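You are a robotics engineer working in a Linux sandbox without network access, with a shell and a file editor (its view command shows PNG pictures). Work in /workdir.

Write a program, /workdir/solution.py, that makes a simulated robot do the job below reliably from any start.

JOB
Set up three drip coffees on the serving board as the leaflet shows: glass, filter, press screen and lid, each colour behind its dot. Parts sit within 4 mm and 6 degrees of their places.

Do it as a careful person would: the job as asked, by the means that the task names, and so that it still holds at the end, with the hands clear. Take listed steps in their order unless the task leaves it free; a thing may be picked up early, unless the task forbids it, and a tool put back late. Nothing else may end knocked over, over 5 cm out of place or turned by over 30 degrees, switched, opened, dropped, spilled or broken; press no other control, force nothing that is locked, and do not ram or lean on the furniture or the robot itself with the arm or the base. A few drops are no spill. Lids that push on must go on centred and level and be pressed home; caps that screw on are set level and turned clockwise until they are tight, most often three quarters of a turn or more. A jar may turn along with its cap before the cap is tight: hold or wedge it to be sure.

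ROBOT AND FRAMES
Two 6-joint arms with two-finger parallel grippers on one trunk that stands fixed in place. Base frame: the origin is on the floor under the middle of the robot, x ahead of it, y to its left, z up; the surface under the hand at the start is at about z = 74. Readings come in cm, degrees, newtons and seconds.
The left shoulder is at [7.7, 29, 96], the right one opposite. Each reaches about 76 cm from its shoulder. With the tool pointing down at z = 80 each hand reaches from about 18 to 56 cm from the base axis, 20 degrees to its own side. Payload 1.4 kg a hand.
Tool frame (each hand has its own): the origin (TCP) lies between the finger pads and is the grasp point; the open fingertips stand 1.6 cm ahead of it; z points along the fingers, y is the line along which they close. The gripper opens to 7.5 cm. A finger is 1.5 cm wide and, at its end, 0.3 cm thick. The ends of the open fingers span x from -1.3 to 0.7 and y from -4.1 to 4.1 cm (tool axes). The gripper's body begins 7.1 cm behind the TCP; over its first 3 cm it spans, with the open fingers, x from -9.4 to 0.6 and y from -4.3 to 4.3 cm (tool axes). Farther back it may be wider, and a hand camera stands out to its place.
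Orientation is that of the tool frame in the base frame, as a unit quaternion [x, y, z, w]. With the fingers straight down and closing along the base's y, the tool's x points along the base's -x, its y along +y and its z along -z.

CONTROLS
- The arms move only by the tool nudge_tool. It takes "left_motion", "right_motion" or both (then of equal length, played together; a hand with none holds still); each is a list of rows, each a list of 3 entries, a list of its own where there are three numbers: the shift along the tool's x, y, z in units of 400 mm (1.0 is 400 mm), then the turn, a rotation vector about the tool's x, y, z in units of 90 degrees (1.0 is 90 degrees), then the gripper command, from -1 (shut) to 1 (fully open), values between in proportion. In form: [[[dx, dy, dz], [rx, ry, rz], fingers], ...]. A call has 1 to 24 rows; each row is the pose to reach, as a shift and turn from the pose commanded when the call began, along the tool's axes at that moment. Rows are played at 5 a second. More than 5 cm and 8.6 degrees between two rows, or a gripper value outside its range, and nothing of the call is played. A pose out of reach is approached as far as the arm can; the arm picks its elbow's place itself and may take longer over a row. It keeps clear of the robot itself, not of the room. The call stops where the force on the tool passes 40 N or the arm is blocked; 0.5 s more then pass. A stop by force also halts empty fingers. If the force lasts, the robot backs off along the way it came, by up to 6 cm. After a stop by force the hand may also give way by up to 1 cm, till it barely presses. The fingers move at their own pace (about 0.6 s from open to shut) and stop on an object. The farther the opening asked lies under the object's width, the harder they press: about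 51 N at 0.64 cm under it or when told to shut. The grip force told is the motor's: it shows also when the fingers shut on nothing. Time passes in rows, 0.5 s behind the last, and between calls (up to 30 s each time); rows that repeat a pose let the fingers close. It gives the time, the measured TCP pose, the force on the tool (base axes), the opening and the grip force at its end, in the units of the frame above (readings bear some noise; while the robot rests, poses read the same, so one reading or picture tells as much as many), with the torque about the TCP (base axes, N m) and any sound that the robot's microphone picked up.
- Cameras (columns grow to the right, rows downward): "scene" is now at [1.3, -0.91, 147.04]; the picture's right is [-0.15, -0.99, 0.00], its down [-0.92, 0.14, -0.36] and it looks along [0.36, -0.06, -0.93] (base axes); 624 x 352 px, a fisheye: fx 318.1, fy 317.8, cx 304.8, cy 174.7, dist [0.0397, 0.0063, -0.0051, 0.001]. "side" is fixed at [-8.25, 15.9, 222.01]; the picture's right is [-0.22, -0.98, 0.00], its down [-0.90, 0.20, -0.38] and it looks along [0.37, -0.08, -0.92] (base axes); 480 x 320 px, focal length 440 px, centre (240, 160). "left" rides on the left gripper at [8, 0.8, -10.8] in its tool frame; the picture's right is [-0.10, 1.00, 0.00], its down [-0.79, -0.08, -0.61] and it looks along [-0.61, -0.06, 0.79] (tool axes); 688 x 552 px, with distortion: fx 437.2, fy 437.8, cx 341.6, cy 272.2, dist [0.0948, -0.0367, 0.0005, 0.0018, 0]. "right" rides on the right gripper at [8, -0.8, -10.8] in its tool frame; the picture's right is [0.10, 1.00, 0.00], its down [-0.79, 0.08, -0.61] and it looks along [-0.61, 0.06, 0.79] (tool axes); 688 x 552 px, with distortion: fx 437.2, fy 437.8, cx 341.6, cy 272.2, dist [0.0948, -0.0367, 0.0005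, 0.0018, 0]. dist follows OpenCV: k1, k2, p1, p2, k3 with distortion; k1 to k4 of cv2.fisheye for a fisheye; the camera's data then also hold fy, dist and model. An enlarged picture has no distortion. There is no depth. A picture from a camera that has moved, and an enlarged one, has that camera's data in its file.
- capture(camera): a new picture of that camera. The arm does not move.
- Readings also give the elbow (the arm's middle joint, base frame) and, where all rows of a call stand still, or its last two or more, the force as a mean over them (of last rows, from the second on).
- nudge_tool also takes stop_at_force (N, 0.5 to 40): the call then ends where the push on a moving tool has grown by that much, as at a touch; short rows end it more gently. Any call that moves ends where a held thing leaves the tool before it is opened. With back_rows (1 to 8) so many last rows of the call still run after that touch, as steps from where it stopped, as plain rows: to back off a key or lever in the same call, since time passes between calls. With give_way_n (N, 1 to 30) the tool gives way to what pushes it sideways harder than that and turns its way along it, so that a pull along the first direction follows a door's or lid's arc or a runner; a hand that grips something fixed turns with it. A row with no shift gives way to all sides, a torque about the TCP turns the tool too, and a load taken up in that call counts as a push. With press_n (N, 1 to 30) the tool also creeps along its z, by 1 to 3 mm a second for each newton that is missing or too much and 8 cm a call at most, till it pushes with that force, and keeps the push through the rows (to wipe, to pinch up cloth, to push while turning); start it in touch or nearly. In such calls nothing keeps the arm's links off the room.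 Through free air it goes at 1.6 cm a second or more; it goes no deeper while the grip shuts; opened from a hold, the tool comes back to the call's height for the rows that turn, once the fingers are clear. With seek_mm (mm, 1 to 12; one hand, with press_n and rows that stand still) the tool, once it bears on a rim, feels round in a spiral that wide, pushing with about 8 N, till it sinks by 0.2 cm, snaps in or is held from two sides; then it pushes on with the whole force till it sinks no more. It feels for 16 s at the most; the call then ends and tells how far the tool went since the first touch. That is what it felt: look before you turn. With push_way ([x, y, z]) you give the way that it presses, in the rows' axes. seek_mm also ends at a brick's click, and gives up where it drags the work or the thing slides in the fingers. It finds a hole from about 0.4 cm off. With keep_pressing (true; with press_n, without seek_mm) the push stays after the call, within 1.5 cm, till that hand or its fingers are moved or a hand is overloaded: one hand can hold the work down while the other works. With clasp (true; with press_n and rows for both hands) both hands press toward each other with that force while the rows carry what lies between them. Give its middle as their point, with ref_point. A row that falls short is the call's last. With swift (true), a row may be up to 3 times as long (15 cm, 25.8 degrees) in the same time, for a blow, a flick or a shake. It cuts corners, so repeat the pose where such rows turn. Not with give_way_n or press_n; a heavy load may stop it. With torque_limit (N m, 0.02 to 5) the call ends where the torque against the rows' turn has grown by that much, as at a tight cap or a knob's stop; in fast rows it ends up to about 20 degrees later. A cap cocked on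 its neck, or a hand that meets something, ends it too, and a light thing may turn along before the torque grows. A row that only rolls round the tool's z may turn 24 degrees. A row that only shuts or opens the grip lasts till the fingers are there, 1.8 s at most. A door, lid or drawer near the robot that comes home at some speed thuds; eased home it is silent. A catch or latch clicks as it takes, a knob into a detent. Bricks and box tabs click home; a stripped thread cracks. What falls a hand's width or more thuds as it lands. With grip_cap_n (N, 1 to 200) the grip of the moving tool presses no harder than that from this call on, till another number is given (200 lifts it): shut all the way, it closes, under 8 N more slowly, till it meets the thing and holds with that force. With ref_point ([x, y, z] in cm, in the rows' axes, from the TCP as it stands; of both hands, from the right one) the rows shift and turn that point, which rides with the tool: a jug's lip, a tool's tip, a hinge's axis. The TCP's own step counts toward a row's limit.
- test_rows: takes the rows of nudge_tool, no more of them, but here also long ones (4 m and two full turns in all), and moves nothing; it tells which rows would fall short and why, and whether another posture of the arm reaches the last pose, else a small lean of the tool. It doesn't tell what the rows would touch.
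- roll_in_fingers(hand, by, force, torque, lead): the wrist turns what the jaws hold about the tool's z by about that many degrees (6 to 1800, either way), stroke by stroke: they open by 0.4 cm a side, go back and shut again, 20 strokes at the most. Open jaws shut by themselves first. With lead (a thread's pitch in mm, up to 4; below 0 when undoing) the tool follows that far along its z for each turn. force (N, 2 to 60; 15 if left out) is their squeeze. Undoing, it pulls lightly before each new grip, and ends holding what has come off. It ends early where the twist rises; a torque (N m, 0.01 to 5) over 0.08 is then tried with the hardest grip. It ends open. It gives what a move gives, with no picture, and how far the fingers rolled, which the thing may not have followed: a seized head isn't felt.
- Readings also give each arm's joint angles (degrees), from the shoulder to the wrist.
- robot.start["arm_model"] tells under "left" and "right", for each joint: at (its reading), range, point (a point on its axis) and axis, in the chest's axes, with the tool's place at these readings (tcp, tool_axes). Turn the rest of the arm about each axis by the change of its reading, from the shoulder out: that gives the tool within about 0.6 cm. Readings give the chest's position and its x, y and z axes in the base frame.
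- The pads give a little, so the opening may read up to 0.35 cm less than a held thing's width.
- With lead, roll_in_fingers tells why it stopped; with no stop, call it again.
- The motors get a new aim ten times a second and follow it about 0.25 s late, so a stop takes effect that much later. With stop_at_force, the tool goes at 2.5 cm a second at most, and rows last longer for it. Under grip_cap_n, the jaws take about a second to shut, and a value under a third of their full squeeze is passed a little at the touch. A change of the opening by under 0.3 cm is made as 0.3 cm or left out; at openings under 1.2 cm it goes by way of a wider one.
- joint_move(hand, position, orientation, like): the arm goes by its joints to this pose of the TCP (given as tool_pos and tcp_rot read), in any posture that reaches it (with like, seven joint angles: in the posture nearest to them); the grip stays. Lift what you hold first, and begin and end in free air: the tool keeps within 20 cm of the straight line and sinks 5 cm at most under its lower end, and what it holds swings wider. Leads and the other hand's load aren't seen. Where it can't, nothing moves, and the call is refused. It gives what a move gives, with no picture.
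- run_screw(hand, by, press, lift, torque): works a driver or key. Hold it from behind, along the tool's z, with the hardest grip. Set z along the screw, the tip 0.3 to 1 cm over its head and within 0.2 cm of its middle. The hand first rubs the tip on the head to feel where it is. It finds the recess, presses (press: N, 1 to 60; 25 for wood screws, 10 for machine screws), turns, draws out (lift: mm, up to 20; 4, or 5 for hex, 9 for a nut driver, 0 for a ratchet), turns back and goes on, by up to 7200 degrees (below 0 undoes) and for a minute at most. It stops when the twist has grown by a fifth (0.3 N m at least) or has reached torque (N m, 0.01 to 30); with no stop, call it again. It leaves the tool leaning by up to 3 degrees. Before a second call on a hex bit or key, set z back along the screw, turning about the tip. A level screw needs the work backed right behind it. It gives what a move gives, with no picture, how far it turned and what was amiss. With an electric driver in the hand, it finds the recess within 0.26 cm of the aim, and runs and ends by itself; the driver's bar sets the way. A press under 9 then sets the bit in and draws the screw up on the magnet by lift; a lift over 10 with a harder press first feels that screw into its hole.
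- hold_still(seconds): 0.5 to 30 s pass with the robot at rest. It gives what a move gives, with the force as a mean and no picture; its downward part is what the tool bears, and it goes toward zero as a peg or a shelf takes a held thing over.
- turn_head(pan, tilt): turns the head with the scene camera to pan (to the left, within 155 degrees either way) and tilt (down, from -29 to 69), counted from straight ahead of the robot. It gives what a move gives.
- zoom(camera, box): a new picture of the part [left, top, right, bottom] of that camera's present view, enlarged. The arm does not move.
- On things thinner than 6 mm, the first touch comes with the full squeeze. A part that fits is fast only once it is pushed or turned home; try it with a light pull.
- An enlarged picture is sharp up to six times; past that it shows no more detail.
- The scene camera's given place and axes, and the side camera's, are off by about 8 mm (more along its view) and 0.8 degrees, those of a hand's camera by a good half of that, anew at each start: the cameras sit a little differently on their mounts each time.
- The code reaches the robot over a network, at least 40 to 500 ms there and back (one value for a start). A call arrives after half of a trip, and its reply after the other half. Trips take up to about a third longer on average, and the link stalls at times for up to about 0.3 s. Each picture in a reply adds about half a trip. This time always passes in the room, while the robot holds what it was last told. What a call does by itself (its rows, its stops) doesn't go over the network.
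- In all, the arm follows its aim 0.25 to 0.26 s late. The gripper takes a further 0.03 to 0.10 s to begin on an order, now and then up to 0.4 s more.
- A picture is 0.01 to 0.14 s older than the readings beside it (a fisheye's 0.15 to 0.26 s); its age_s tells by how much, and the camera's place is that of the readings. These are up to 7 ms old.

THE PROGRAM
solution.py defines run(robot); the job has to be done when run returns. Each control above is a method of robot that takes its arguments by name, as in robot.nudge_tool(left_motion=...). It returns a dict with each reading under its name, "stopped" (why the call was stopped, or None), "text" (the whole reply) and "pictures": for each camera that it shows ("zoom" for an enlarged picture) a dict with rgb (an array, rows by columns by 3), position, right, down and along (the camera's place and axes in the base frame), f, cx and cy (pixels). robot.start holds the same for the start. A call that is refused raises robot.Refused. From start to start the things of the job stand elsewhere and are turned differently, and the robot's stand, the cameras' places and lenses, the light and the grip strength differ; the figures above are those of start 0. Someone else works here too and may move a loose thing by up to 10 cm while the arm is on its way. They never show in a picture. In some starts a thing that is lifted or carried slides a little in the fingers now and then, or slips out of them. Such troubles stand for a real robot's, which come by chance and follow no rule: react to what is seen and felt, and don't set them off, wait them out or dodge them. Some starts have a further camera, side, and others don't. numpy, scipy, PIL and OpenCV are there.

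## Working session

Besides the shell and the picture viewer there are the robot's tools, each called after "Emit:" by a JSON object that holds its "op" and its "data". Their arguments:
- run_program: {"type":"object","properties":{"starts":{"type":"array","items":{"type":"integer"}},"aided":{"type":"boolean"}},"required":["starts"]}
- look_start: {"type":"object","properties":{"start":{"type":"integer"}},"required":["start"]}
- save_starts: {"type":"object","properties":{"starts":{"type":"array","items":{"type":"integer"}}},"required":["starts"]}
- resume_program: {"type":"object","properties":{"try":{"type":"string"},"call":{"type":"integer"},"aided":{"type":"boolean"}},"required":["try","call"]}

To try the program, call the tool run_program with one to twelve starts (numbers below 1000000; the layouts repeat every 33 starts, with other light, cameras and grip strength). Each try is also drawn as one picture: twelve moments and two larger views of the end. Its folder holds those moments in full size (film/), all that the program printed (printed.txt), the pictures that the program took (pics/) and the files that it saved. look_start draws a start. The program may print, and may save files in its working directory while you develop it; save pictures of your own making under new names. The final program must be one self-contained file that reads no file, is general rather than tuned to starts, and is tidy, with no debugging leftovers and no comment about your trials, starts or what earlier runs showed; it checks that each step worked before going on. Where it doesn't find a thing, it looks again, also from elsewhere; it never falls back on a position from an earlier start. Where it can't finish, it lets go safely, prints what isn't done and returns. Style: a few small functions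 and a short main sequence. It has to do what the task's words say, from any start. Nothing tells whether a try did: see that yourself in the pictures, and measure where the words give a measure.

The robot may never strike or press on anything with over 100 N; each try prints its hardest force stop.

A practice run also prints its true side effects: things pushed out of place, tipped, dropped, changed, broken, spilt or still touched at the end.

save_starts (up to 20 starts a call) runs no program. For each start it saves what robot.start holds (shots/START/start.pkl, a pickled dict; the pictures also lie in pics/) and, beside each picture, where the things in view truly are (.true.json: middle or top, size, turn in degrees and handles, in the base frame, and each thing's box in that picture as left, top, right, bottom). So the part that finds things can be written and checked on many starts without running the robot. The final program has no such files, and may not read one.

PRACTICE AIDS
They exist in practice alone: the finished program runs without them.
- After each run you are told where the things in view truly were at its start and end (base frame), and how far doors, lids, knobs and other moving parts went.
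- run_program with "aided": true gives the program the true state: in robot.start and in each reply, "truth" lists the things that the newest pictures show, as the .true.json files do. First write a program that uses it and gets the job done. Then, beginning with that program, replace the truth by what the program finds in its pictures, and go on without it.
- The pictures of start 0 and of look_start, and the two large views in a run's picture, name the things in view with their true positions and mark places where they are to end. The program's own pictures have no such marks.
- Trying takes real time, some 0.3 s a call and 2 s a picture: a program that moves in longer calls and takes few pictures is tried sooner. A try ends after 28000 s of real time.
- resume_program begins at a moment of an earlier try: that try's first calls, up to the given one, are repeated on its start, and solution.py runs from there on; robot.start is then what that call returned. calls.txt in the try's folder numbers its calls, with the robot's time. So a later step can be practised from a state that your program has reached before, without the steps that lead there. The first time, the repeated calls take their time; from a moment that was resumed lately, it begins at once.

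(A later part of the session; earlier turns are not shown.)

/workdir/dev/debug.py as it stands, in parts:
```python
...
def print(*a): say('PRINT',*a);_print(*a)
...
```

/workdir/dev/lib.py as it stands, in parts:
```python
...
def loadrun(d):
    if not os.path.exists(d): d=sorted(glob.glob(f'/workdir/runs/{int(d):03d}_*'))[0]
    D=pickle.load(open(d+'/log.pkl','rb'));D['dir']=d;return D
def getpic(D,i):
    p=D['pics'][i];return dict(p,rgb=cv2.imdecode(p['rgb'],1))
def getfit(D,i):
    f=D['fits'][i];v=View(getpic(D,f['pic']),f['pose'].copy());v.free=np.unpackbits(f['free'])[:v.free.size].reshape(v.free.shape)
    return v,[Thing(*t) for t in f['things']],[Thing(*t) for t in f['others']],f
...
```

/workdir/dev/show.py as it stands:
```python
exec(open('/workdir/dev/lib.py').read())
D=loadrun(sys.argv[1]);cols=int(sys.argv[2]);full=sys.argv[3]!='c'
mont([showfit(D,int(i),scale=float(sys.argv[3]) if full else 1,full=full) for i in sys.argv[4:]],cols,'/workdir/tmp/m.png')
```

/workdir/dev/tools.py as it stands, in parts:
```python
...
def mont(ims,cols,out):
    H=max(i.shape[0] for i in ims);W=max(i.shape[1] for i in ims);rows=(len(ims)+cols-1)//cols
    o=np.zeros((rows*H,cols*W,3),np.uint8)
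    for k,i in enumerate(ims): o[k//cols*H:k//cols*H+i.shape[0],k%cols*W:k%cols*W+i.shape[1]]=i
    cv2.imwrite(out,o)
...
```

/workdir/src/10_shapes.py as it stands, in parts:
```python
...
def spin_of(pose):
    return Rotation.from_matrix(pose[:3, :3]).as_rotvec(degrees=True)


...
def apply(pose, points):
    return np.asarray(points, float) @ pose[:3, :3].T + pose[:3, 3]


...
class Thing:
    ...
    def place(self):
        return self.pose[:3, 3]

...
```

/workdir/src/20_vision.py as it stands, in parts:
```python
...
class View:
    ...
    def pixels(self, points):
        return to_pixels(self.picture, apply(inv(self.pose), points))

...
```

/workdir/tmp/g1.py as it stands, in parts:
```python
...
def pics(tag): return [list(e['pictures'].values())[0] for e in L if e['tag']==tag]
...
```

```bash
cd /workdir && awk '/TAKE left glass  \[64.88/{p=1} p{print} /TAKE left glass  \[70.48/{exit}' runs/011_start5/out.txt | cut -c1-130
```

```text
TAKE left glass  [64.88 29.1  74.  ] tilt 30 head -1
 54 t91 l rows 13 [61.45 28.54 86.21] F [-6.1  0.3 -0.1] gap 7.46 0.1   
      fit26 sight glass share 0.67 m 0.67 [ 0.22  0.09 -0.12] [ 0.5 -0.6  0. ]
        err [-0.13  0.44 -0.14] [ 1.4  0.3 -0.9]
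 56 t93 l rows 6 [64.3  28.68 80.42] F [-10.4   1.4   1.5] gap 7.46 0.1   
      fit27 sight glass share 0.49 m 0.49 [-0.05  0.2   0.  ] [ 0.  -0.1  0. ]
        err [-0.07  0.24 -0.14] [ 1.4  0.4 -0.9]
 58 t95 l rows 2 [64.43 28.9  79.95] F [-1.4  0.2  2. ] gap 7.46 0.0   
 59 t98 l rows 5 [64.29 29.   79.81] F [-12.5  -1.    0. ] gap 5.54 17.7   
 60 t99 l rows 4 [64.16 29.02 82.64] F [-9.5  0.2 -1. ] gap 5.54 16.6   
PUT [54.58 17.84 75.2 ] head -14
 61 t102 l rows 10 [52.17 17.94 85.53] F [ 3.7 -0.1 -2. ] gap 5.54 17.9   
      fit28 watch_hold glass share 0.30 m 0.18 [1.33 0.19 0.23] [-1.9  7.9  1.5]
      fit29 sight board share 0.44 m 0.44 [-0.08  0.33  0.1 ] [0.4 0.2 0.2]
        err [ 0.05  0.19 -0.48] [ 1.5 -0.5 -1.1]
 63 t104 l rows 3 [54.72 17.46 84.33] F [ 4.6 -1.9  6. ] gap 5.54 17.6   
      fit30 watch_hold glass share 0.24 m 0.20 [ 0.88  0.08 -0.06] [ 0.1  5.  -0.2]
      fit31 sight board share 0.55 m 0.53 [ 0.17 -0.05 -0.48] [ 0.  -1.  -0.2]
        err [ 0.03  0.25 -0.02] [ 1.4  0.5 -0.9]
 65 t106 l rows 3 [55.17 17.38 84.03] F [-0.8  0.2 11.2] gap 5.54 18.3   
      fit32 watch_hold glass share 0.25 m 0.16 [ 0.97 -0.19 -0.03] [ 2.2  4.7 -1.6]
      fit33 sight board share 0.52 m 0.51 [-0.31  0.03 -0.12] [-0.2  0.1 -0.4]
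        err [0.26 0.2  0.13] [ 1.6  0.5 -0.5]
 67 t107 l rows 3 [54.83 17.65 83.42] F [-4.   0.  16.7] gap 5.54 18.5   
      fit34 watch_hold glass share 0.28 m 0.20 [0.98 0.18 0.55] [-1.   2.1  0.5]
      fit35 sight board share 0.52 m 0.51 [-0.18  0.09 -0.31] [0.3 0.6 0.2]
        err [0.38 0.16 0.4 ] [ 1.3 -0.1 -0.8]
 69 t109 l rows 3 [54.33 17.48 83.29] F [-0.5  0.1 19.1] gap 5.54 18.3   
      fit36 watch_hold glass share 0.26 m 0.14 [0.44 0.31 0.64] [-3.1 -2.5  1.6]
      fit37 sight board share 0.55 m 0.54 [-0.34 -0.2  -0.1 ] [ 0.   0.4 -0.4]
        err [0.59 0.37 0.5 ] [ 1.3 -0.5 -0.4]
 71 t110 l rows 2 [53.94 17.57 82.84] F [-1.4  0.2 23.4] gap 5.54 18.7   
PRINT Looking again: the glass cannot be lined up.
 72 t112 l rows 4 [50.26 18.41 83.99] F [-5.6  1.2 -2. ] gap 5.57 18.9   
 73 t114 l rows 10 [63.67 29.   83.27] F [-7.1  0.9 -0.4] gap 5.57 18.9   
      fit38 watch_hold glass share 0.18 m 0.09 [ 0.45 -0.25 -1.08] [ 1.6  6.  -1. ]
 75 t117 l rows 6 [66.72 29.05 81.88] F [ 3.9 -0.6  9. ] gap 5.57 19.6   
 76 t118 l rows 5 [64.68 29.05 80.07] F [-6.1 -0.8 -0.3] gap 7.49 0.2   
 77 t121 l rows 8 [60.49 28.96 84.49] F [ 4.5  0.2 -0.8] gap 7.49 0.1   
 78 t122 l rows 5 [60.49 28.96 84.48] F [ 4.9 -0.1  0.5] gap 7.49 0.0   
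 79 t124 l rows 6 [60.54 29.02 90.57] F [-2.4 -0.6 -1.5] gap 7.49 0.1   
 80 t129 l rows 21 [21.38 47.7  97.44] F [-0.8 -1.2 -1. ] gap 7.49 0.2   
      fit39 sees glass share 0.19 m 0.18 [0.28 0.3  0.04] [ 2.5 -1.  -0. ]
  probe glass  0.19 [0.41 0.04 2.67] 
      fit40 sees glass share 0.80 m 0.75 [ 0.29  0.03 -0.24] [ 0.4 -0.7 -0. ]
  probe glass  0.80 [ 0.29 -0.24  0.81] 
      fit41 sees filter share 0.18 m 0.08 [0.04 1.02 0.05] [ 4.5  5.1 -0. ]
  probe filter yellow 0.18 [1.02 0.05 6.78] 
      fit42 sees glass share 0.82 m 0.78 [ 0.24 -0.05 -0.22] [-0.2 -0.4  0. ]
  probe glass  0.82 [ 0.24 -0.22  0.45] 
      fit43 sees filter share 0.20 m 0.06 [-0.24 -1.07  0.03] [-1.9  7.4  0. ]
  probe filter blue 0.20 [1.1  0.03 7.65] 
TAKE left glass  [68.92 29.23 74.  ] tilt 39 head -1
 85 t144 l rows 23 [64.44 28.7  85.16] F [ 6.3 -0.1  0.6] gap 7.49 0.0   
      fit44 sight glass share 0.16 m 0.10 [ 1.8  -3.63  2.74] [-9.4 -3.7  0. ]
PRINT Looking again: the glass is not where it was.
 87 t146 l rows 5 [64.39 28.72 85.11] F [ 0.4 -0.1  1.4] gap 7.49 0.1   
 88 t148 l rows 6 [64.62 28.62 91.18] F [-2.6  0.3 -1.1] gap 7.49 0.2   
 89 t153 l rows 23 [21.4  47.59 97.53] F [-0.4 -1.3  0.3] gap 7.49 0.0   
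      fit45 sees glass share 0.19 m 0.17 [0.36 0.33 0.03] [ 2.3 -3.9 -0. ]
  probe glass  0.19 [0.49 0.03 4.51] 
      fit46 sees glass share 0.80 m 0.75 [ 0.3   0.03 -0.24] [ 0.4 -0.7 -0. ]
  probe glass  0.80 [ 0.3  -0.24  0.83] 
      fit47 sees filter share 0.18 m 0.07 [-0.06  1.03  0.05] [ 4.2  6.  -0. ]
  probe filter yellow 0.18 [1.03 0.05 7.25] 
      fit48 sees glass share 0.82 m 0.78 [ 0.24 -0.05 -0.22] [-0.2 -0.4 -0. ]
  probe glass  0.82 [ 0.24 -0.22  0.47] 
      fit49 sees filter share 0.20 m 0.06 [-0.15 -1.08  0.03] [-3.   7.1 -0. ]
  probe filter blue 0.20 [1.09 0.03 7.71] 
TAKE left glass  [70.48 35.44 74.  ] tilt 42 head 5
```

```bash
cd /workdir && grep -n -B22 -A32 "PRINT Looking again: the right arm" runs/011_start5/out.txt | cut -c1-170
```

```text
1827-      fit580 watch_hold lid share 0.71 m 0.71 [-0.   -0.    0.01] [ 0.  -0.1 -0. ]
1828-      fit581 sight board share 0.60 m 0.59 [ 0.   -0.01  0.07] [ 0.1 -0.  -0.1]
1829-        err [ 0.5  -0.39 -0.65] [-2.1 -1.3  1.7]
1830-  at release [0.11 0.09 0.06] [-0.2 -0.2  0. ]
1831-1661 t1512 r rows 5 [33.28  0.16 77.93] F [0.5 0.5 1.4] gap 4.48 0.0   
1832-1662 t1514 r rows 8 [30.4  -2.66 82.42] F [ 2.4  2.9 -0.4] gap 4.48 0.0   
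1833-      fit582 sight board share 0.63 m 0.63 [ 0.05  0.02 -0.05] [ 0.  -0.   0.4]
1834-        err [ 0.38 -0.26 -0.58] [-2.2 -1.3  1.3]
1835-      fit583 put lid share 0.65 m 0.65 [-0.05  0.22 -0.28] [0.3 0.  0. ]
1836-  placed [ 0.06  0.31 -0.22] [ 0.1 -0.2  0. ]
1837-TAKE right lid red [34.  0. 74.] tilt 27 head 47
1838-1680 t1517 r rows 4 [31.26 -2.55 81.81] F [0.4 0.4 2.1] gap 4.48 0.0   
1839-      fit584 sight lid share 0.65 m 0.65 [ 0.15  0.19 -0.27] [ 0.1 -0.1 -0. ]
1840-        err [ 0.24 -0.44 -0.3 ] [-2.3 -1.2  1.3]
1841-1682 t1519 r rows 5 [33.36 -0.13 78.01] F [-4.3 -3.5  1.4] gap 4.48 0.1   
1842-      fit585 sight lid share 0.65 m 0.65 [-0.1   0.11  0.06] [0.1 0.  0. ]
1843-        err [ 0.34 -0.55 -0.35] [-2.3 -1.2  1.3]
1844-1684 t1520 r rows 2 [33.24  0.04 77.53] F [-1.  -2.6  1. ] gap 4.48 0.0   
1845-1685 t1524 r rows 5 [33.27  0.09 77.55] F [0.5 1.2 0.2] gap 1.38 17.5   
1846-1686 t1526 r rows 4 [33.34  0.21 80.59] F [ 4.1  3.  -0.9] gap 1.34 17.3   
1847-PUT [34. 14. 74.] head 58
1848-1687 t1529 r rows 8 [32.25 12.36 81.85] F [-1.4 -2.9  0.4] gap 0.0 20.3 stopped in row 8 (right hand): the held thing left the tool; the commanded pose is now the me
1849:PRINT Looking again: the right arm did not get there (stopped in row 8 (right hand): the held thing left the tool; the commanded pose is now the measured one).
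1850-1688 t1530 r rows 5 [32.19 12.26 81.73] F [-1.7 -0.5  0.9] gap 0.8 0.0   
1851-1689 t1532 r rows 6 [32.33 12.22 87.66] F [-3.5 -4.6 -1.8] gap 0.8 0.1   
1852-1690 t1538 r rows 24 [ 25.76 -42.81  97.83] F [ 2.1 -1.1 -0.1] gap 0.8 0.1   
1853-1691 t1539 r rows 5 [ 21.74 -47.41  98.65] F [-2.   1.9 -1.2] gap 0.8 0.1   
1854-      fit586 sees screen share 0.62 m 0.61 [ 0.35 -0.14  0.03] [-0.8 -1.7  0. ]
1855-  probe screen  0.62 [0.38 0.03 1.89] 
1856-      fit587 sees lid share 0.42 m 0.37 [ 0.19 -0.25 -0.07] [-4.4  4.9 -0. ]
1857-  probe lid red 0.42 [ 0.31 -0.07  6.57] red
1858-      fit588 sees lid share 0.73 m 0.72 [0.27 0.04 0.01] [-0.2  0.5 -0. ]
1859-  probe lid yellow 0.73 [0.28 0.01 0.49] yellow
1860-      fit589 sees lid share 0.72 m 0.72 [ 0.18  0.   -0.01] [ 0.1  0.3 -0. ]
1861-  probe lid blue 0.72 [ 0.18 -0.01  0.28] blue
1862-TAKE left lid red [32.62 12.58 74.  ] tilt 27 head -33
1863-1696 t1546 l rows 19 [29.55 13.98 81.4 ] F [-0.8  0.1  2.5] gap 4.51 0.1   
1864-      fit590 sight lid share 0.75 m 0.75 [-0.28 -0.08 -0.28] [ 0.  -0.1 -0. ]
1865-        err [ 0.11  0.53 -0.05] [ 1.9 -0.6 -0.4]
1866-1698 t1548 l rows 5 [32.22 12.24 78.02] F [-0.8  0.7  1.7] gap 4.51 0.0   
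1867-      fit591 sight lid share 0.67 m 0.67 [-0.07 -0.1   0.  ] [-0.1 -0.1 -0. ]
1868-        err [ 0.19  0.62 -0.05] [ 2.  -0.6 -0.4]
1869-1700 t1549 l rows 2 [31.99 12.32 77.32] F [ 0.1 -0.7  1.5] gap 4.51 0.0   
1870-1701 t1553 l rows 5 [31.96 12.31 77.28] F [-0.2 -0.8  0.5] gap 1.38 17.9   
1871-1702 t1554 l rows 4 [31.94 12.34 80.3 ] F [-2.3  1.5 -1.2] gap 1.38 17.3   
1872-PUT [54.58 17.84 87.2 ] head -14
1873-1703 t1558 l rows 14 [52.38 18.12 94.81] F [-3.7  0.5 -1.3] gap 1.38 17.2   
1874-      fit592 watch_hold lid share 0.74 m 0.74 [-0.05  0.01 -0.04] [-0.1 -0.2 -0. ]
1875-      fit593 sight filter share 0.67 m 0.67 [ 0.23  0.12 -0.24] [ 0.5 -0.2  0.6]
1876-        err [-0.37  0.47 -0.1 ] [ 1.4 -0.6 -1. ]
1877-1705 t1560 l rows 4 [54.25 17.46 92.42] F [-5.8  1.2 -0.3] gap 1.38 17.0   
1878-      fit594 watch_hold lid share 0.77 m 0.77 [0. 0. 0.] [ 0.  0. -0.]
1879-      fit595 sight filter share 0.72 m 0.72 [-0.07 -0.13 -0.02] [ 0.  -0.  -0.1]
1880-        err [-0.3   0.6  -0.08] [ 1.4 -0.6 -0.8]
1881-1707 t1561 l rows 2 [54.39 17.28 91.4 ] F [-8.2  1.7 -1.8] gap 1.38 16.7   
```

```bash
cd /workdir && python3 dev/show.py runs/011_start5 3 0.62 27 28 30 32 36 38
```

```text
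(no output)
```

View /workdir/tmp/m.png

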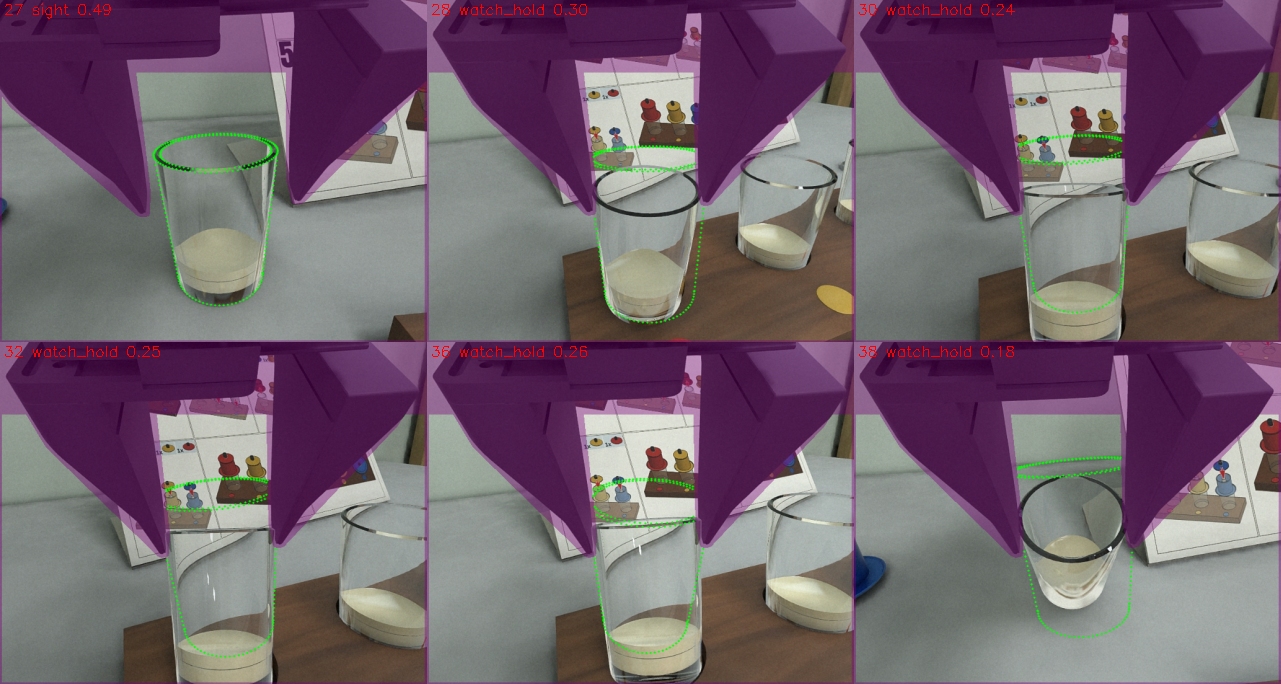

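```bash
cd /workdir && cat > tmp/w1.py <<'EOF'
exec(open('/workdir/dev/lib.py').read())
for d in sorted(glob.glob(f'/workdir/runs/{sys.argv[1]}_*')):
    D=loadrun(d);sh={}
    for i,f in enumerate(D['fits']):
        if f['who']=='watch_hold':
            k,p,c=f['things'][0];m,s,_=f['match'];dp=apply(m,p[:3,3])-p[:3,3];r=spin_of(m);sh.setdefault(k,[]).append(s)
            if norm(dp)>0.45 or norm(r)>4 or s<0.38: print(d[-7:],i,k,'%.2f'%s,dp.round(2),r.round(1))
    print(d,{k:(len(v),round(float(np.min(v)),2),round(float(np.median(v)),2)) for k,v in sh.items()})
EOF
python3 tmp/w1.py 011
```

```text
_start1 102 screen 0.00 [0. 0. 0.] [0. 0. 0.]
_start1 112 screen 0.00 [0. 0. 0.] [0. 0. 0.]
_start1 122 screen 0.00 [0. 0. 0.] [0. 0. 0.]
/workdir/runs/011_start1 {'glass': (9, 0.49, 0.57), 'filter': (11, 0.64, 0.66), 'screen': (9, 0.0, 0.6), 'lid': (9, 0.62, 0.71)}
start10 48 filter 0.65 [-0.14 -0.05  0.6 ] [ 0.2 -1.1  0.1]
start10 50 filter 0.73 [ 0.14  0.05 -0.59] [-0.2  1.  -0.1]
start10 52 filter 0.61 [-0.15 -0.05  0.61] [ 0.2 -1.1  0.1]
start10 54 filter 0.76 [ 0.15  0.05 -0.61] [-0.2  1.2 -0.1]
start10 56 filter 0.62 [-0.15 -0.05  0.61] [ 0.2 -1.2  0.1]
start10 58 filter 0.75 [ 0.15  0.05 -0.61] [-0.2  1.2 -0.1]
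start10 125 screen 0.00 [0. 0. 0.] [0. 0. 0.]
start10 135 screen 0.00 [0. 0. 0.] [0. 0. 0.]
start10 151 screen 0.36 [ 0.62  0.02 -0.44] [-0.3 12.2  0.3]
start10 153 screen 0.69 [-0.12 -0.02 -0.18] [ 0.5  7.2 -0.7]
start10 162 screen 0.60 [ 0.06 -0.01 -0.85] [-0.2 -5.   0.1]
start10 166 screen 0.23 [-0.29 -0.36  0.21] [-0.9  5.   1.4]
start10 168 screen 0.29 [ 0.57  0.   -0.41] [-0.5  7.5  0.4]
/workdir/runs/011_start10 {'glass': (9, 0.4, 0.48), 'filter': (24, 0.58, 0.65), 'screen': (14, 0.0, 0.59)}
_start3 88 screen 0.55 [ 0.08 -0.01  0.48] [ 0.5 -0.8 -0.3]
_start3 92 screen 0.00 [0. 0. 0.] [0. 0. 0.]
_start3 102 screen 0.00 [0. 0. 0.] [0. 0. 0.]
_start3 112 screen 0.00 [0. 0. 0.] [0. 0. 0.]
/workdir/runs/011_start3 {'glass': (9, 0.42, 0.51), 'filter': (9, 0.58, 0.61), 'screen': (9, 0.0, 0.55), 'lid': (12, 0.63, 0.72)}
/workdir/runs/011_start30 {'glass': (12, 0.4, 0.5), 'filter': (9, 0.6, 0.64)}
/workdir/runs/011_start4 {'glass': (9, 0.47, 0.52), 'filter': (12, 0.56, 0.59)}
_start5 28 glass 0.30 [1.33 0.19 0.23] [-1.9  7.9  1.5]
_start5 30 glass 0.24 [ 0.88  0.08 -0.06] [ 0.1  5.  -0.2]
_start5 32 glass 0.25 [ 0.97 -0.19 -0.03] [ 2.2  4.7 -1.6]
_start5 34 glass 0.28 [0.98 0.18 0.55] [-1.   2.1  0.5]
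_start5 36 glass 0.26 [0.44 0.31 0.64] [-3.1 -2.5  1.6]
_start5 38 glass 0.18 [ 0.45 -0.25 -1.08] [ 1.6  6.  -1. ]
_start5 137 screen 0.00 [0. 0. 0.] [0. 0. 0.]
_start5 156 screen 0.00 [0. 0. 0.] [0. 0. 0.]
_start5 166 screen 0.00 [0. 0. 0.] [0. 0. 0.]
/workdir/runs/011_start5 {'glass': (15, 0.18, 0.47), 'filter': (16, 0.6, 0.67), 'screen': (10, 0.0, 0.64), 'lid': (129, 0.61, 0.7)}
_start6 84 screen 0.00 [0. 0. 0.] [0. 0. 0.]
_start6 101 screen 0.00 [0. 0. 0.] [0. 0. 0.]
_start6 111 screen 0.00 [0. 0. 0.] [0. 0. 0.]
/workdir/runs/011_start6 {'glass': (9, 0.45, 0.53), 'filter': (9, 0.59, 0.61), 'screen': (9, 0.0, 0.55), 'lid': (9, 0.61, 0.67)}
_start7 115 screen 0.00 [0. 0. 0.] [0. 0. 0.]
_start7 127 screen 0.00 [0. 0. 0.] [0. 0. 0.]
_start7 137 screen 0.00 [0. 0. 0.] [0. 0. 0.]
/workdir/runs/011_start7 {'glass': (21, 0.41, 0.52), 'filter': (10, 0.6, 0.62), 'screen': (10, 0.0, 0.67), 'lid': (12, 0.59, 0.67)}
```

```bash
cd /workdir && for s in 1 3 5; do grep -B3 "has been moved" runs/011_start$s/out.txt | cut -c1-130; done; awk '/TAKE left filter blue \[67.05/{p=1} p{print} /PRINT/{if(p)exit}' runs/011_start10/out.txt | cut -c1-130
```

```text
 93 t192 l rows 21 [57.28 33.79 85.76] F [-0.9  0.4  1. ] gap 7.46 0.1   
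      fit52 sight filter share 0.70 m 0.68 [ 1.18  2.13 -0.63] [ 4.3 -0.6  0. ]
        err [ 0.29 -0.6  -0.53] [-1.7  3.7 -2.3]
PRINT Looking again: the filter has been moved.
--
122 t254 l rows 20 [27.8  41.14 85.07] F [ 0.3 -0.6  2.9] gap 7.48 0.0   
      fit71 sight filter share 0.70 m 0.68 [ 0.22  3.43 -0.27] [4.4 1.3 0. ]
        err [ 0.64 -2.02 -0.59] [-2.8  2.1 -2.1]
PRINT Looking again: the filter has been moved.
 24 t59 r rows 3 [25.4   9.08 85.86] F [-1.1 -2.   0.6] gap 7.52 0.0   
      fit10 sight glass share 0.71 m 0.70 [-0.23  2.53  1.36] [ 3.4  0.5 -0. ]
        err [ 0.14 -1.89 -1.05] [-3.4 -0.5  0. ]
PRINT Looking again: the glass has been moved.
178 t302 r rows 23 [31.5  -2.63 84.72] F [2.2 1.5 0.7] gap 7.49 0.2   
      fit98 sight filter share 0.75 m 0.74 [-2.64 -0.75 -0.11] [-0.3  0.9 -0. ]
        err [ 2.43  0.79 -0.4 ] [-1.8 -1.4  1.2]
PRINT Looking again: the filter has been moved.
--
289 t427 r rows 24 [ 58.67 -18.77  81.41] F [-8.  -2.6  2. ] gap 4.51 0.0   
      fit141 sight screen share 0.52 m 0.51 [ 2.8   0.76 -0.01] [-0.1 -1.2 -0. ]
        err [-0.23  0.02 -0.26] [-1.7 -0.3  1.2]
PRINT Looking again: the screen has been moved.
TAKE left filter blue [67.05 31.07 74.  ] tilt 48 head -11
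 78 t153 l rows 22 [63.77 31.94 84.37] F [-3.9 -0.3  1.5] gap 7.51 0.3   
      fit42 sight filter share 0.61 m 0.61 [ 0.39 -0.06 -0.09] [ 0.2 -0.6 -0. ]
        err [-0.66  0.09 -0.09] [ 2.  -0.8 -1.2]
 80 t156 l rows 7 [67.03 30.95 78.03] F [ 1.  -0.3  1. ] gap 7.51 0.2   
      fit43 sight filter share 0.67 m 0.66 [-0.03 -0.05 -0.1 ] [-0.3 -0.9 -0. ]
        err [-0.56  0.12  0.02] [ 2.3  0.2 -1.2]
 82 t158 l rows 2 [66.9  30.99 77.45] F [ 0.  -0.3  0.8] gap 7.51 0.0   
 83 t161 l rows 5 [66.94 30.89 77.35] F [1.9 0.3 1.5] gap 5.47 17.5   
 84 t162 l rows 4 [66.73 31.03 80.  ] F [ 3.9  0.2 -1.4] gap 5.47 17.5   
PUT [ 49.24 -18.42  82.1 ] head -48
 85 t168 l rows 24 [ 48.01 -16.3   89.94] F [-3.7  4.4 -0.3] gap 5.47 17.1   
      fit44 watch_hold filter share 0.59 m 0.57 [-0.16  0.09  0.3 ] [-0.8 -1.7  0.3]
      fit45 sight glass share 0.65 m 0.65 [-0.13  0.04  0.15] [-0.2  0.5 -0. ]
        err [-0.37 -0.1  -0.37] [ 2.4 -1.9 -1.1]
 87 t170 l rows 3 [ 48.85 -17.94  87.61] F [-11.1  11.3  -1.7] gap 5.47 17.2   
      fit46 watch_hold filter share 0.75 m 0.73 [ 0.09 -0.08 -0.34] [ 0.8  1.8 -0.4]
      fit47 sight glass share 0.70 m 0.70 [-0.11  0.    0.05] [0.2 0.3 0. ]
        err [-0.31 -0.05 -0.42] [ 2.2 -2.1 -1.1]
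 89 t172 l rows 2 [ 48.94 -18.06  86.6 ] F [ 10.3 -11.   -2.1] gap 5.47 17.7   
 90 t174 l rows 2 [ 49.03 -17.85  86.59] F [ 2.2 -2.4 -2.4] gap 5.47 17.8   
 91 t176 l rows 3 [ 49.13 -17.9   85.92] F [ 3.9 -3.7  0. ] gap 5.47 17.1   
      fit48 watch_hold filter share 0.65 m 0.62 [-0.14 -0.05  0.6 ] [ 0.2 -1.1  0.1]
      fit49 sight glass share 0.47 m 0.46 [ 0.04 -0.04  0.05] [-0.6 -0.5 -0.3]
        err [-0.26 -0.12 -0.47] [ 2.7 -1.6 -0.8]
  at release [ 0.42 -0.33 -0.26] [-0.5 -0.6 -0. ]
 93 t178 l rows 4 [ 49.16 -17.93  89.01] F [ 3.  -3.3 -0.6] gap 5.47 17.4   
      fit50 watch_hold filter share 0.73 m 0.71 [ 0.14  0.05 -0.59] [-0.2  1.  -0.1]
      fit51 sight glass share 0.65 m 0.65 [-0.02 -0.06  0.  ] [ 0.2  0.1 -0. ]
        err [-0.27 -0.01 -0.47] [ 2.5 -1.8 -0.8]
 95 t183 l rows 3 [ 49.1  -18.01  87.48] F [  9.3 -11.1  -1.3] gap 5.47 16.8   
      fit52 watch_hold filter share 0.61 m 0.59 [-0.15 -0.05  0.61] [ 0.2 -1.1  0.1]
      fit53 sight glass share 0.63 m 0.63 [-0.04  0.02  0.08] [0.2 0.2 0.1]
        err [-0.28  0.01 -0.55] [ 2.3 -2.  -0.9]
 97 t185 l rows 2 [ 48.87 -17.73  88.02] F [  9.4 -11.1  -0.8] gap 5.47 17.6   
      fit54 watch_hold filter share 0.76 m 0.74 [ 0.15  0.05 -0.61] [-0.2  1.2 -0.1]
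      fit55 sight glass share 0.70 m 0.70 [ 0.09  0.06 -0.01] [-0.   0.   0.2]
        err [-0.37 -0.06 -0.54] [ 2.4 -2.  -1.1]
 99 t188 l rows 2 [ 49.07 -18.    87.75] F [ 1.1 -2.7  0.1] gap 5.47 17.4   
      fit56 watch_hold filter share 0.62 m 0.59 [-0.15 -0.05  0.61] [ 0.2 -1.2  0.1]
      fit57 sight glass share 0.69 m 0.69 [-0.07  0.   -0.1 ] [ 0.1 -0.   0. ]
        err [-0.3  -0.05 -0.44] [ 2.3 -2.  -1.1]
101 t190 l rows 2 [ 48.85 -17.7   87.72] F [ 4.  -4.6 -1.4] gap 5.47 17.3   
      fit58 watch_hold filter share 0.75 m 0.73 [ 0.15  0.05 -0.61] [-0.2  1.2 -0.1]
      fit59 sight glass share 0.69 m 0.69 [-0.01 -0.03  0.06] [0.1 0.  0. ]
        err [-0.3 -0.  -0.5] [ 2.2 -2.  -1.1]
103 t192 l rows 2 [ 48.97 -17.97  87.41] F [-5.5  5.5 -1. ] gap 5.47 18.0   
PRINT Looking again: the filter cannot be lined up.
```

```bash
cd /workdir && awk '/TAKE left glass  \[39.55 24.07/{p=1} p{print} /at release/{if(p&&++n==2)exit}' runs/011_start7/out.txt | cut -c1-130;  sed -n '/^16[89] /,/TAKE left filter blue .31/p' runs/011_start5/out.txt | cut -c1-130 | grep -v -E "probe|sees"; python3 - <<'EOF'
exec(open('/workdir/dev/lib.py').read())
D=loadrun('runs/011_start5')
for e in D['log']:
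    if e['n']==173: print(e['text'][:400]); print(e['left_joint angles'])
n=0
for e in D['log']:
    if e['name']=='test_rows' and 'fall short' in e['text']:
        n+=1
        if n in(1,2,5,30,31,60): print(e['n'],list(e['args']),e['text'][:420])
EOF
```

```text
TAKE left glass  [39.55 24.07 74.  ] tilt 27 head -10
 30 t58 l rows 17 [37.17 25.6  86.07] F [ 2.8  0.3 -1.5] gap 7.48 0.1   
      fit16 sight glass share 0.64 m 0.64 [-0.69  0.1  -0.39] [ 0.5  1.1 -0. ]
        err [-0.39 -0.99 -0.02] [-1.2 -0.   2.4]
 32 t61 l rows 6 [39.4  25.18 80.48] F [0.2 0.2 3.1] gap 7.48 0.0   
      fit17 sight glass share 0.58 m 0.58 [-0.11  0.03  0.04] [-0.  -0.1 -0. ]
        err [-0.27 -1.02 -0.06] [-1.1  0.   2.4]
 34 t63 l rows 2 [39.4  25.24 79.82] F [0.4 0.3 3. ] gap 7.48 0.1   
 35 t66 l rows 5 [39.41 25.27 79.82] F [-1.3  0.   0.3] gap 5.52 20.1   
 36 t68 l rows 4 [39.21 25.27 82.57] F [ 0.5  0.4 -3.4] gap 5.52 19.8   
PUT [49.11  0.8  75.2 ] head -34
 37 t71 l rows 13 [47.76  3.3  86.03] F [ 0.5 -0.4 -0.9] gap 5.52 20.8   
      fit18 watch_hold glass share 0.56 m 0.56 [-0.01  0.01 -0.05] [-0.  -0.3  0. ]
      fit19 sight board share 0.64 m 0.64 [-0.28  0.06 -0.08] [ 0.   0.5 -0.3]
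        err [-0.67 -1.06 -0.29] [-0.7  0.5  2.7]
 39 t74 l rows 4 [49.79  2.02 83.16] F [-7.2  4.5 -0.4] gap 5.52 20.4   
      fit20 watch_hold glass share 0.55 m 0.55 [ 0.   -0.01  0.16] [-0.   1.1  0. ]
      fit21 sight board share 0.64 m 0.64 [0.06 0.05 0.01] [-0.1 -0.1  0.1]
        err [-0.72 -1.13 -0.3 ] [-0.5  0.6  2.7]
 41 t76 l rows 2 [49.32  2.35 83.13] F [ 5.1 -3.6 -1.8] gap 5.52 20.7   
      fit22 watch_hold glass share 0.55 m 0.55 [ 0.  0. -0.] [-0. -0.  0.]
      fit23 sight board share 0.63 m 0.63 [0.04 0.04 0.08] [-0.   0.   0.1]
        err [-0.76 -1.17 -0.38] [-0.5  0.6  2.6]
 43 t78 l rows 2 [49.43  2.29 82.76] F [-5.1  3.4  0.1] gap 5.52 20.1   
 44 t79 l rows 4 [49.49  2.37 81.58] F [-0.6  0.5  0.2] gap 5.52 19.8   
      fit24 watch_hold glass share 0.54 m 0.54 [-0.09  0.   -0.22] [ 0.  -2.1 -0. ]
      fit25 sight board share 0.54 m 0.54 [ 0.   -0.01 -0.12] [ 0.1 -0.  -0.1]
        err [-0.76 -1.15 -0.26] [-0.6  0.6  2.7]
  at release [0.02 0.06 0.55] [-1.5 -1.9  0. ]
 46 t82 l rows 4 [49.25  2.37 84.87] F [ 0.3  0.5 -3.9] gap 5.52 20.0   
      fit26 watch_hold glass share 0.50 m 0.50 [ 0.09 -0.    0.14] [-0.   1.6  0. ]
      fit27 sight board share 0.63 m 0.63 [-0.05 -0.1   0.12] [ 0.  -0.1 -0. ]
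        err [-0.7  -1.05 -0.37] [-0.6  0.7  2.7]
 48 t84 l rows 3 [49.51  2.01 83.56] F [-3.8  2.8 -0.5] gap 5.52 20.2   
      fit28 watch_hold glass share 0.54 m 0.53 [ 0.   -0.    0.08] [-0.   0.5  0. ]
      fit29 sight board share 0.60 m 0.60 [-0.08 -0.05 -0.06] [ 0.   0.  -0.1]
        err [-0.62 -1.   -0.31] [-0.6  0.7  2.8]
 50 t86 l rows 2 [49.24  2.23 82.39] F [ 4.1 -1.9 -1.6] gap 5.52 20.6   
 51 t88 l rows 2 [49.28  2.2  82.6 ] F [-4.1  2.5 -1.4] gap 5.52 20.7   
 52 t89 l rows 4 [49.39  2.01 81.62] F [-4.2  2.4 -0.4] gap 5.52 20.0   
      fit30 watch_hold glass share 0.57 m 0.57 [-0.08  0.01 -0.23] [ 0.  -2.1 -0. ]
      fit31 sight board share 0.54 m 0.53 [ 0.03 -0.03 -0.02] [-0.1  0.2 -0.1]
        err [-0.68 -0.98 -0.29] [-0.5  0.5  2.9]
  at release [-0.02 -0.1   0.56] [-1.2 -1.7  0. ]
168 t283 l rows 2 [30.77 -1.18 78.76] F [ 1.  -0.6  0.4] gap 5.47 17.2   
169 t284 l rows 2 [30.87 -1.07 78.6 ] F [-1.1 -0.3  0.2] gap 5.47 17.9   
170 t285 l rows 3 [30.89 -1.18 77.73] F [0.  0.2 3.2] gap 5.47 17.5   
      fit94 watch_hold filter share 0.73 m 0.73 [ 0.02  0.01 -0.03] [-0.   0.1 -0. ]
      fit95 sight board share 0.66 m 0.65 [ 0.05  0.25 -0.2 ] [-0.4 -0.2  0. ]
        err [ 2.29  1.68 -0.45] [ 2.2 -1.4 -5.1]
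  at release [-0.07 -0.27  0.12] [ 0.1  0.3 -0. ]
172 t287 l rows 5 [30.94 -1.16 77.74] F [-0.7  0.1  0.5] gap 7.49 0.1   
173 t290 l rows 8 [28.48  1.27 82.35] F [ 2.2 -1.5 -2.8] gap 7.49 0.1  SHORT 
      fit96 sight board share 0.70 m 0.68 [ 0.79 -0.44  0.38] [ 0.8 -1.4 -0.4]
        err [ 1.71  2.05 -0.22] [ 1.3 -0.  -4.7]
      fit97 put filter share 0.67 m 0.61 [-1.22  0.22  0.03] [-0.8  1.2 -0. ]
  placed [-1.29 -0.05  0.15] [-0.7  1.5  0. ]
176 t296 l rows 24 [20.11 45.94 98.26] F [-0.6 -1.   0.9] gap 7.49 0.1   
177 t296 l rows 1 [20.32 45.87 98.26] F [-1.1 -1.5 -1.6] gap 7.49 0.1   
TAKE right filter blue [34.  0. 74.] tilt 27 head 47
178 t302 r rows 23 [31.5  -2.63 84.72] F [2.2 1.5 0.7] gap 7.49 0.2   
      fit98 sight filter share 0.75 m 0.74 [-2.64 -0.75 -0.11] [-0.3  0.9 -0. ]
        err [ 2.43  0.79 -0.4 ] [-1.8 -1.4  1.2]
PRINT Looking again: the filter has been moved.
180 t304 r rows 5 [31.43 -2.72 84.62] F [1.2 1.1 1.3] gap 7.49 0.0   
181 t306 r rows 6 [31.63 -2.66 90.59] F [3.5 3.2 0. ] gap 7.49 0.1   
182 t311 r rows 23 [ 19.56 -48.88  98.62] F [-0.7  0.5 -0.9] gap 7.49 0.1   
TAKE left filter blue [31.81 -1.01 74.  ] tilt 21 head -50
t: 289.5
left_tool_pos: [28.48, 1.27, 82.35]
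left_tcp_rot: [0.309, 0.831, -0.185, 0.425]
left_ft_force: [2.2, -1.5, -2.8]
left_wrist_torque: [-0.01, 0.0, -0.09]
left_finger_gap: 7.49
left_finger_force: 0.1
left_joint angles: [55.0, 11.6, 0.0, 153.4, -39.7, 99.1, 9.5]
left_elbow: [10.2, 24.0, 121.9]
left hand out of reach, approached as far as the arm can: row 8 (row 8: the arm would meet the robot
[55.0, 11.6, 0.0, 153.4, -39.7, 99.1, 9.5]
186 ['right_motion'] right hand would fall short: row 1, 2 (row 1: the arm would meet the robot's body; short by 36.1 cm and 62.0 degrees; another posture of the arm reaches the last pose)
187 ['right_motion'] right hand would fall short: row 1, 2 (row 1: the arm would meet the robot's body; short by 35.6 cm and 61.0 degrees; another posture of the arm reaches the last pose)
190 ['right_motion'] right hand would fall short: row 1, 2 (row 1: the arm would meet the robot's body; short by 35.0 cm and 59.0 degrees; another posture of the arm reaches the last pose)
215 ['right_motion'] right hand would fall short: row 1, 2 (row 1: the arm would meet the robot's body; short by 36.4 cm and 63.0 degrees; another posture of the arm reaches the last pose)
216 ['left_motion'] left hand would fall short: row 1, 2 (row 1: the arm would meet the robot's body; short by 36.6 cm and 63.0 degrees; another posture of the arm reaches the last pose)
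441 ['left_motion'] left hand would fall short: row 1, 2 (row 1: the arm would meet the other arm; short by 6.8 cm and 12.0 degrees; another posture of the arm reaches the last pose)
```

```bash
cd /workdir && cat dev/tools.py | sed -n 1,42p | cut -c1-200; cat > tmp/w2.py <<'EOF'
exec(open('/workdir/dev/lib.py').read())
ims=[]
for d,k in [('runs/011_start10',-1),('runs/011_start1',-1),('runs/011_start1',-2),('runs/011_start3',-3)]:
    D=loadrun(d);pics=sorted({f['pic'] for f in D['fits'] if f['who']=='sees'})
    p=getpic(D,pics[k]);print(p['rgb'].shape,p['f'])
    f=[i for i,f in enumerate(D['fits']) if f['pic']==pics[k] and f['who']=='sees'][0]
    v,T,O,_=getfit(D,f);u=v.pixels(np.array([50,T[0].place[1]-10.5,85.]))
    x,y=u.astype(int);im=p['rgb'][max(y-70,0):y+110,max(x-165,0):x+165,::-1]
    ims.append(cv2.resize(im,(660,360),interpolation=cv2.INTER_CUBIC))
mont(ims,2,'tmp/m.png')
EOF
python3 tmp/w2.py
```

```text
import numpy as np,cv2,json,pickle,glob,os
from scipy.spatial.transform import Rotation as Rot
np.set_printoptions(precision=2,suppress=True,linewidth=170)
def load(f):
    c=json.load(open(f[:-4]+'.json'))
    for k in('position','right','down','along','dist'):
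        if k in c:c[k]=np.array(c[k],float)
    c['rgb']=cv2.imread(f)[:,:,::-1].copy();return c
def axes(c):
    R=np.array([c['right'],c['down'],c['along']]).T
    u,_,v=np.linalg.svd(R);return u@v
def projc(c,X):
    x,y=X[...,0]/X[...,2],X[...,1]/X[...,2]
    if c.get('model')=='fisheye':
        r=np.hypot(x,y)+1e-9;t=np.arctan(r);k=c['dist']
        f=t*(1+k[0]*t**2+k[1]*t**4+k[2]*t**6+k[3]*t**8)/r;x,y=x*f,y*f
    elif c.get('model')=='radial':
        k1,k2,p1,p2,k3=c['dist'];r2=x*x+y*y;f=1+k1*r2+k2*r2**2+k3*r2**3
        x,y=x*f+2*p1*x*y+p2*(r2+2*x*x),y*f+p1*(r2+2*y*y)+2*p2*x*y
    return np.stack([x*c['f']+c['cx'],y*c.get('fy',c['f'])+c['cy']],-1)
def proj(c,P): return projc(c,(np.asarray(P,float)-c['position'])@axes(c))
def circle(r,z,c=(0,0),n=90):
    a=np.linspace(0,2*np.pi,n,endpoint=False)
    return np.c_[c[0]+r*np.cos(a),c[1]+r*np.sin(a),np.full(n,z)]
def crop(im,cx,cy,h,out=500,pts=None,flip=False):
    s=out/(2*h);M=np.array([[s,0,-(cx-h)*s],[0,s,-(cy-h)*s]])
    o=cv2.warpAffine(np.ascontiguousarray(im[:,:,::-1]),M,(out,out),flags=cv2.INTER_CUBIC)
    if pts is not None:
        for p in pts:
            q=M@[p[0],p[1],1]
            if np.all(np.abs(q)<5000): cv2.circle(o,(int(q[0]*16),int(q[1]*16)),14,(0,255,0),-1,cv2.LINE_AA,4)
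    return o[::-1,::-1].copy() if flip else o
def mont(ims,cols,out):
    H=max(i.shape[0] for i in ims);W=max(i.shape[1] for i in ims);rows=(len(ims)+cols-1)//cols
    o=np.zeros((rows*H,cols*W,3),np.uint8)
    for k,i in enumerate(ims): o[k//cols*H:k//cols*H+i.shape[0],k%cols*W:k%cols*W+i.shape[1]]=i
    cv2.imwrite(out,o)
def loadlog(d):
    L=pickle.load(open(d+'/log.pkl','rb'))
    for e in L:
        for c,p in e['pictures'].items(): p['rgb']=cv2.imdecode(p['rgb'],1)
    return L
(624, 624, 3) 881.2
(624, 624, 3) 880.1
(624, 624, 3) 880.1
(624, 624, 3) 881.2
```

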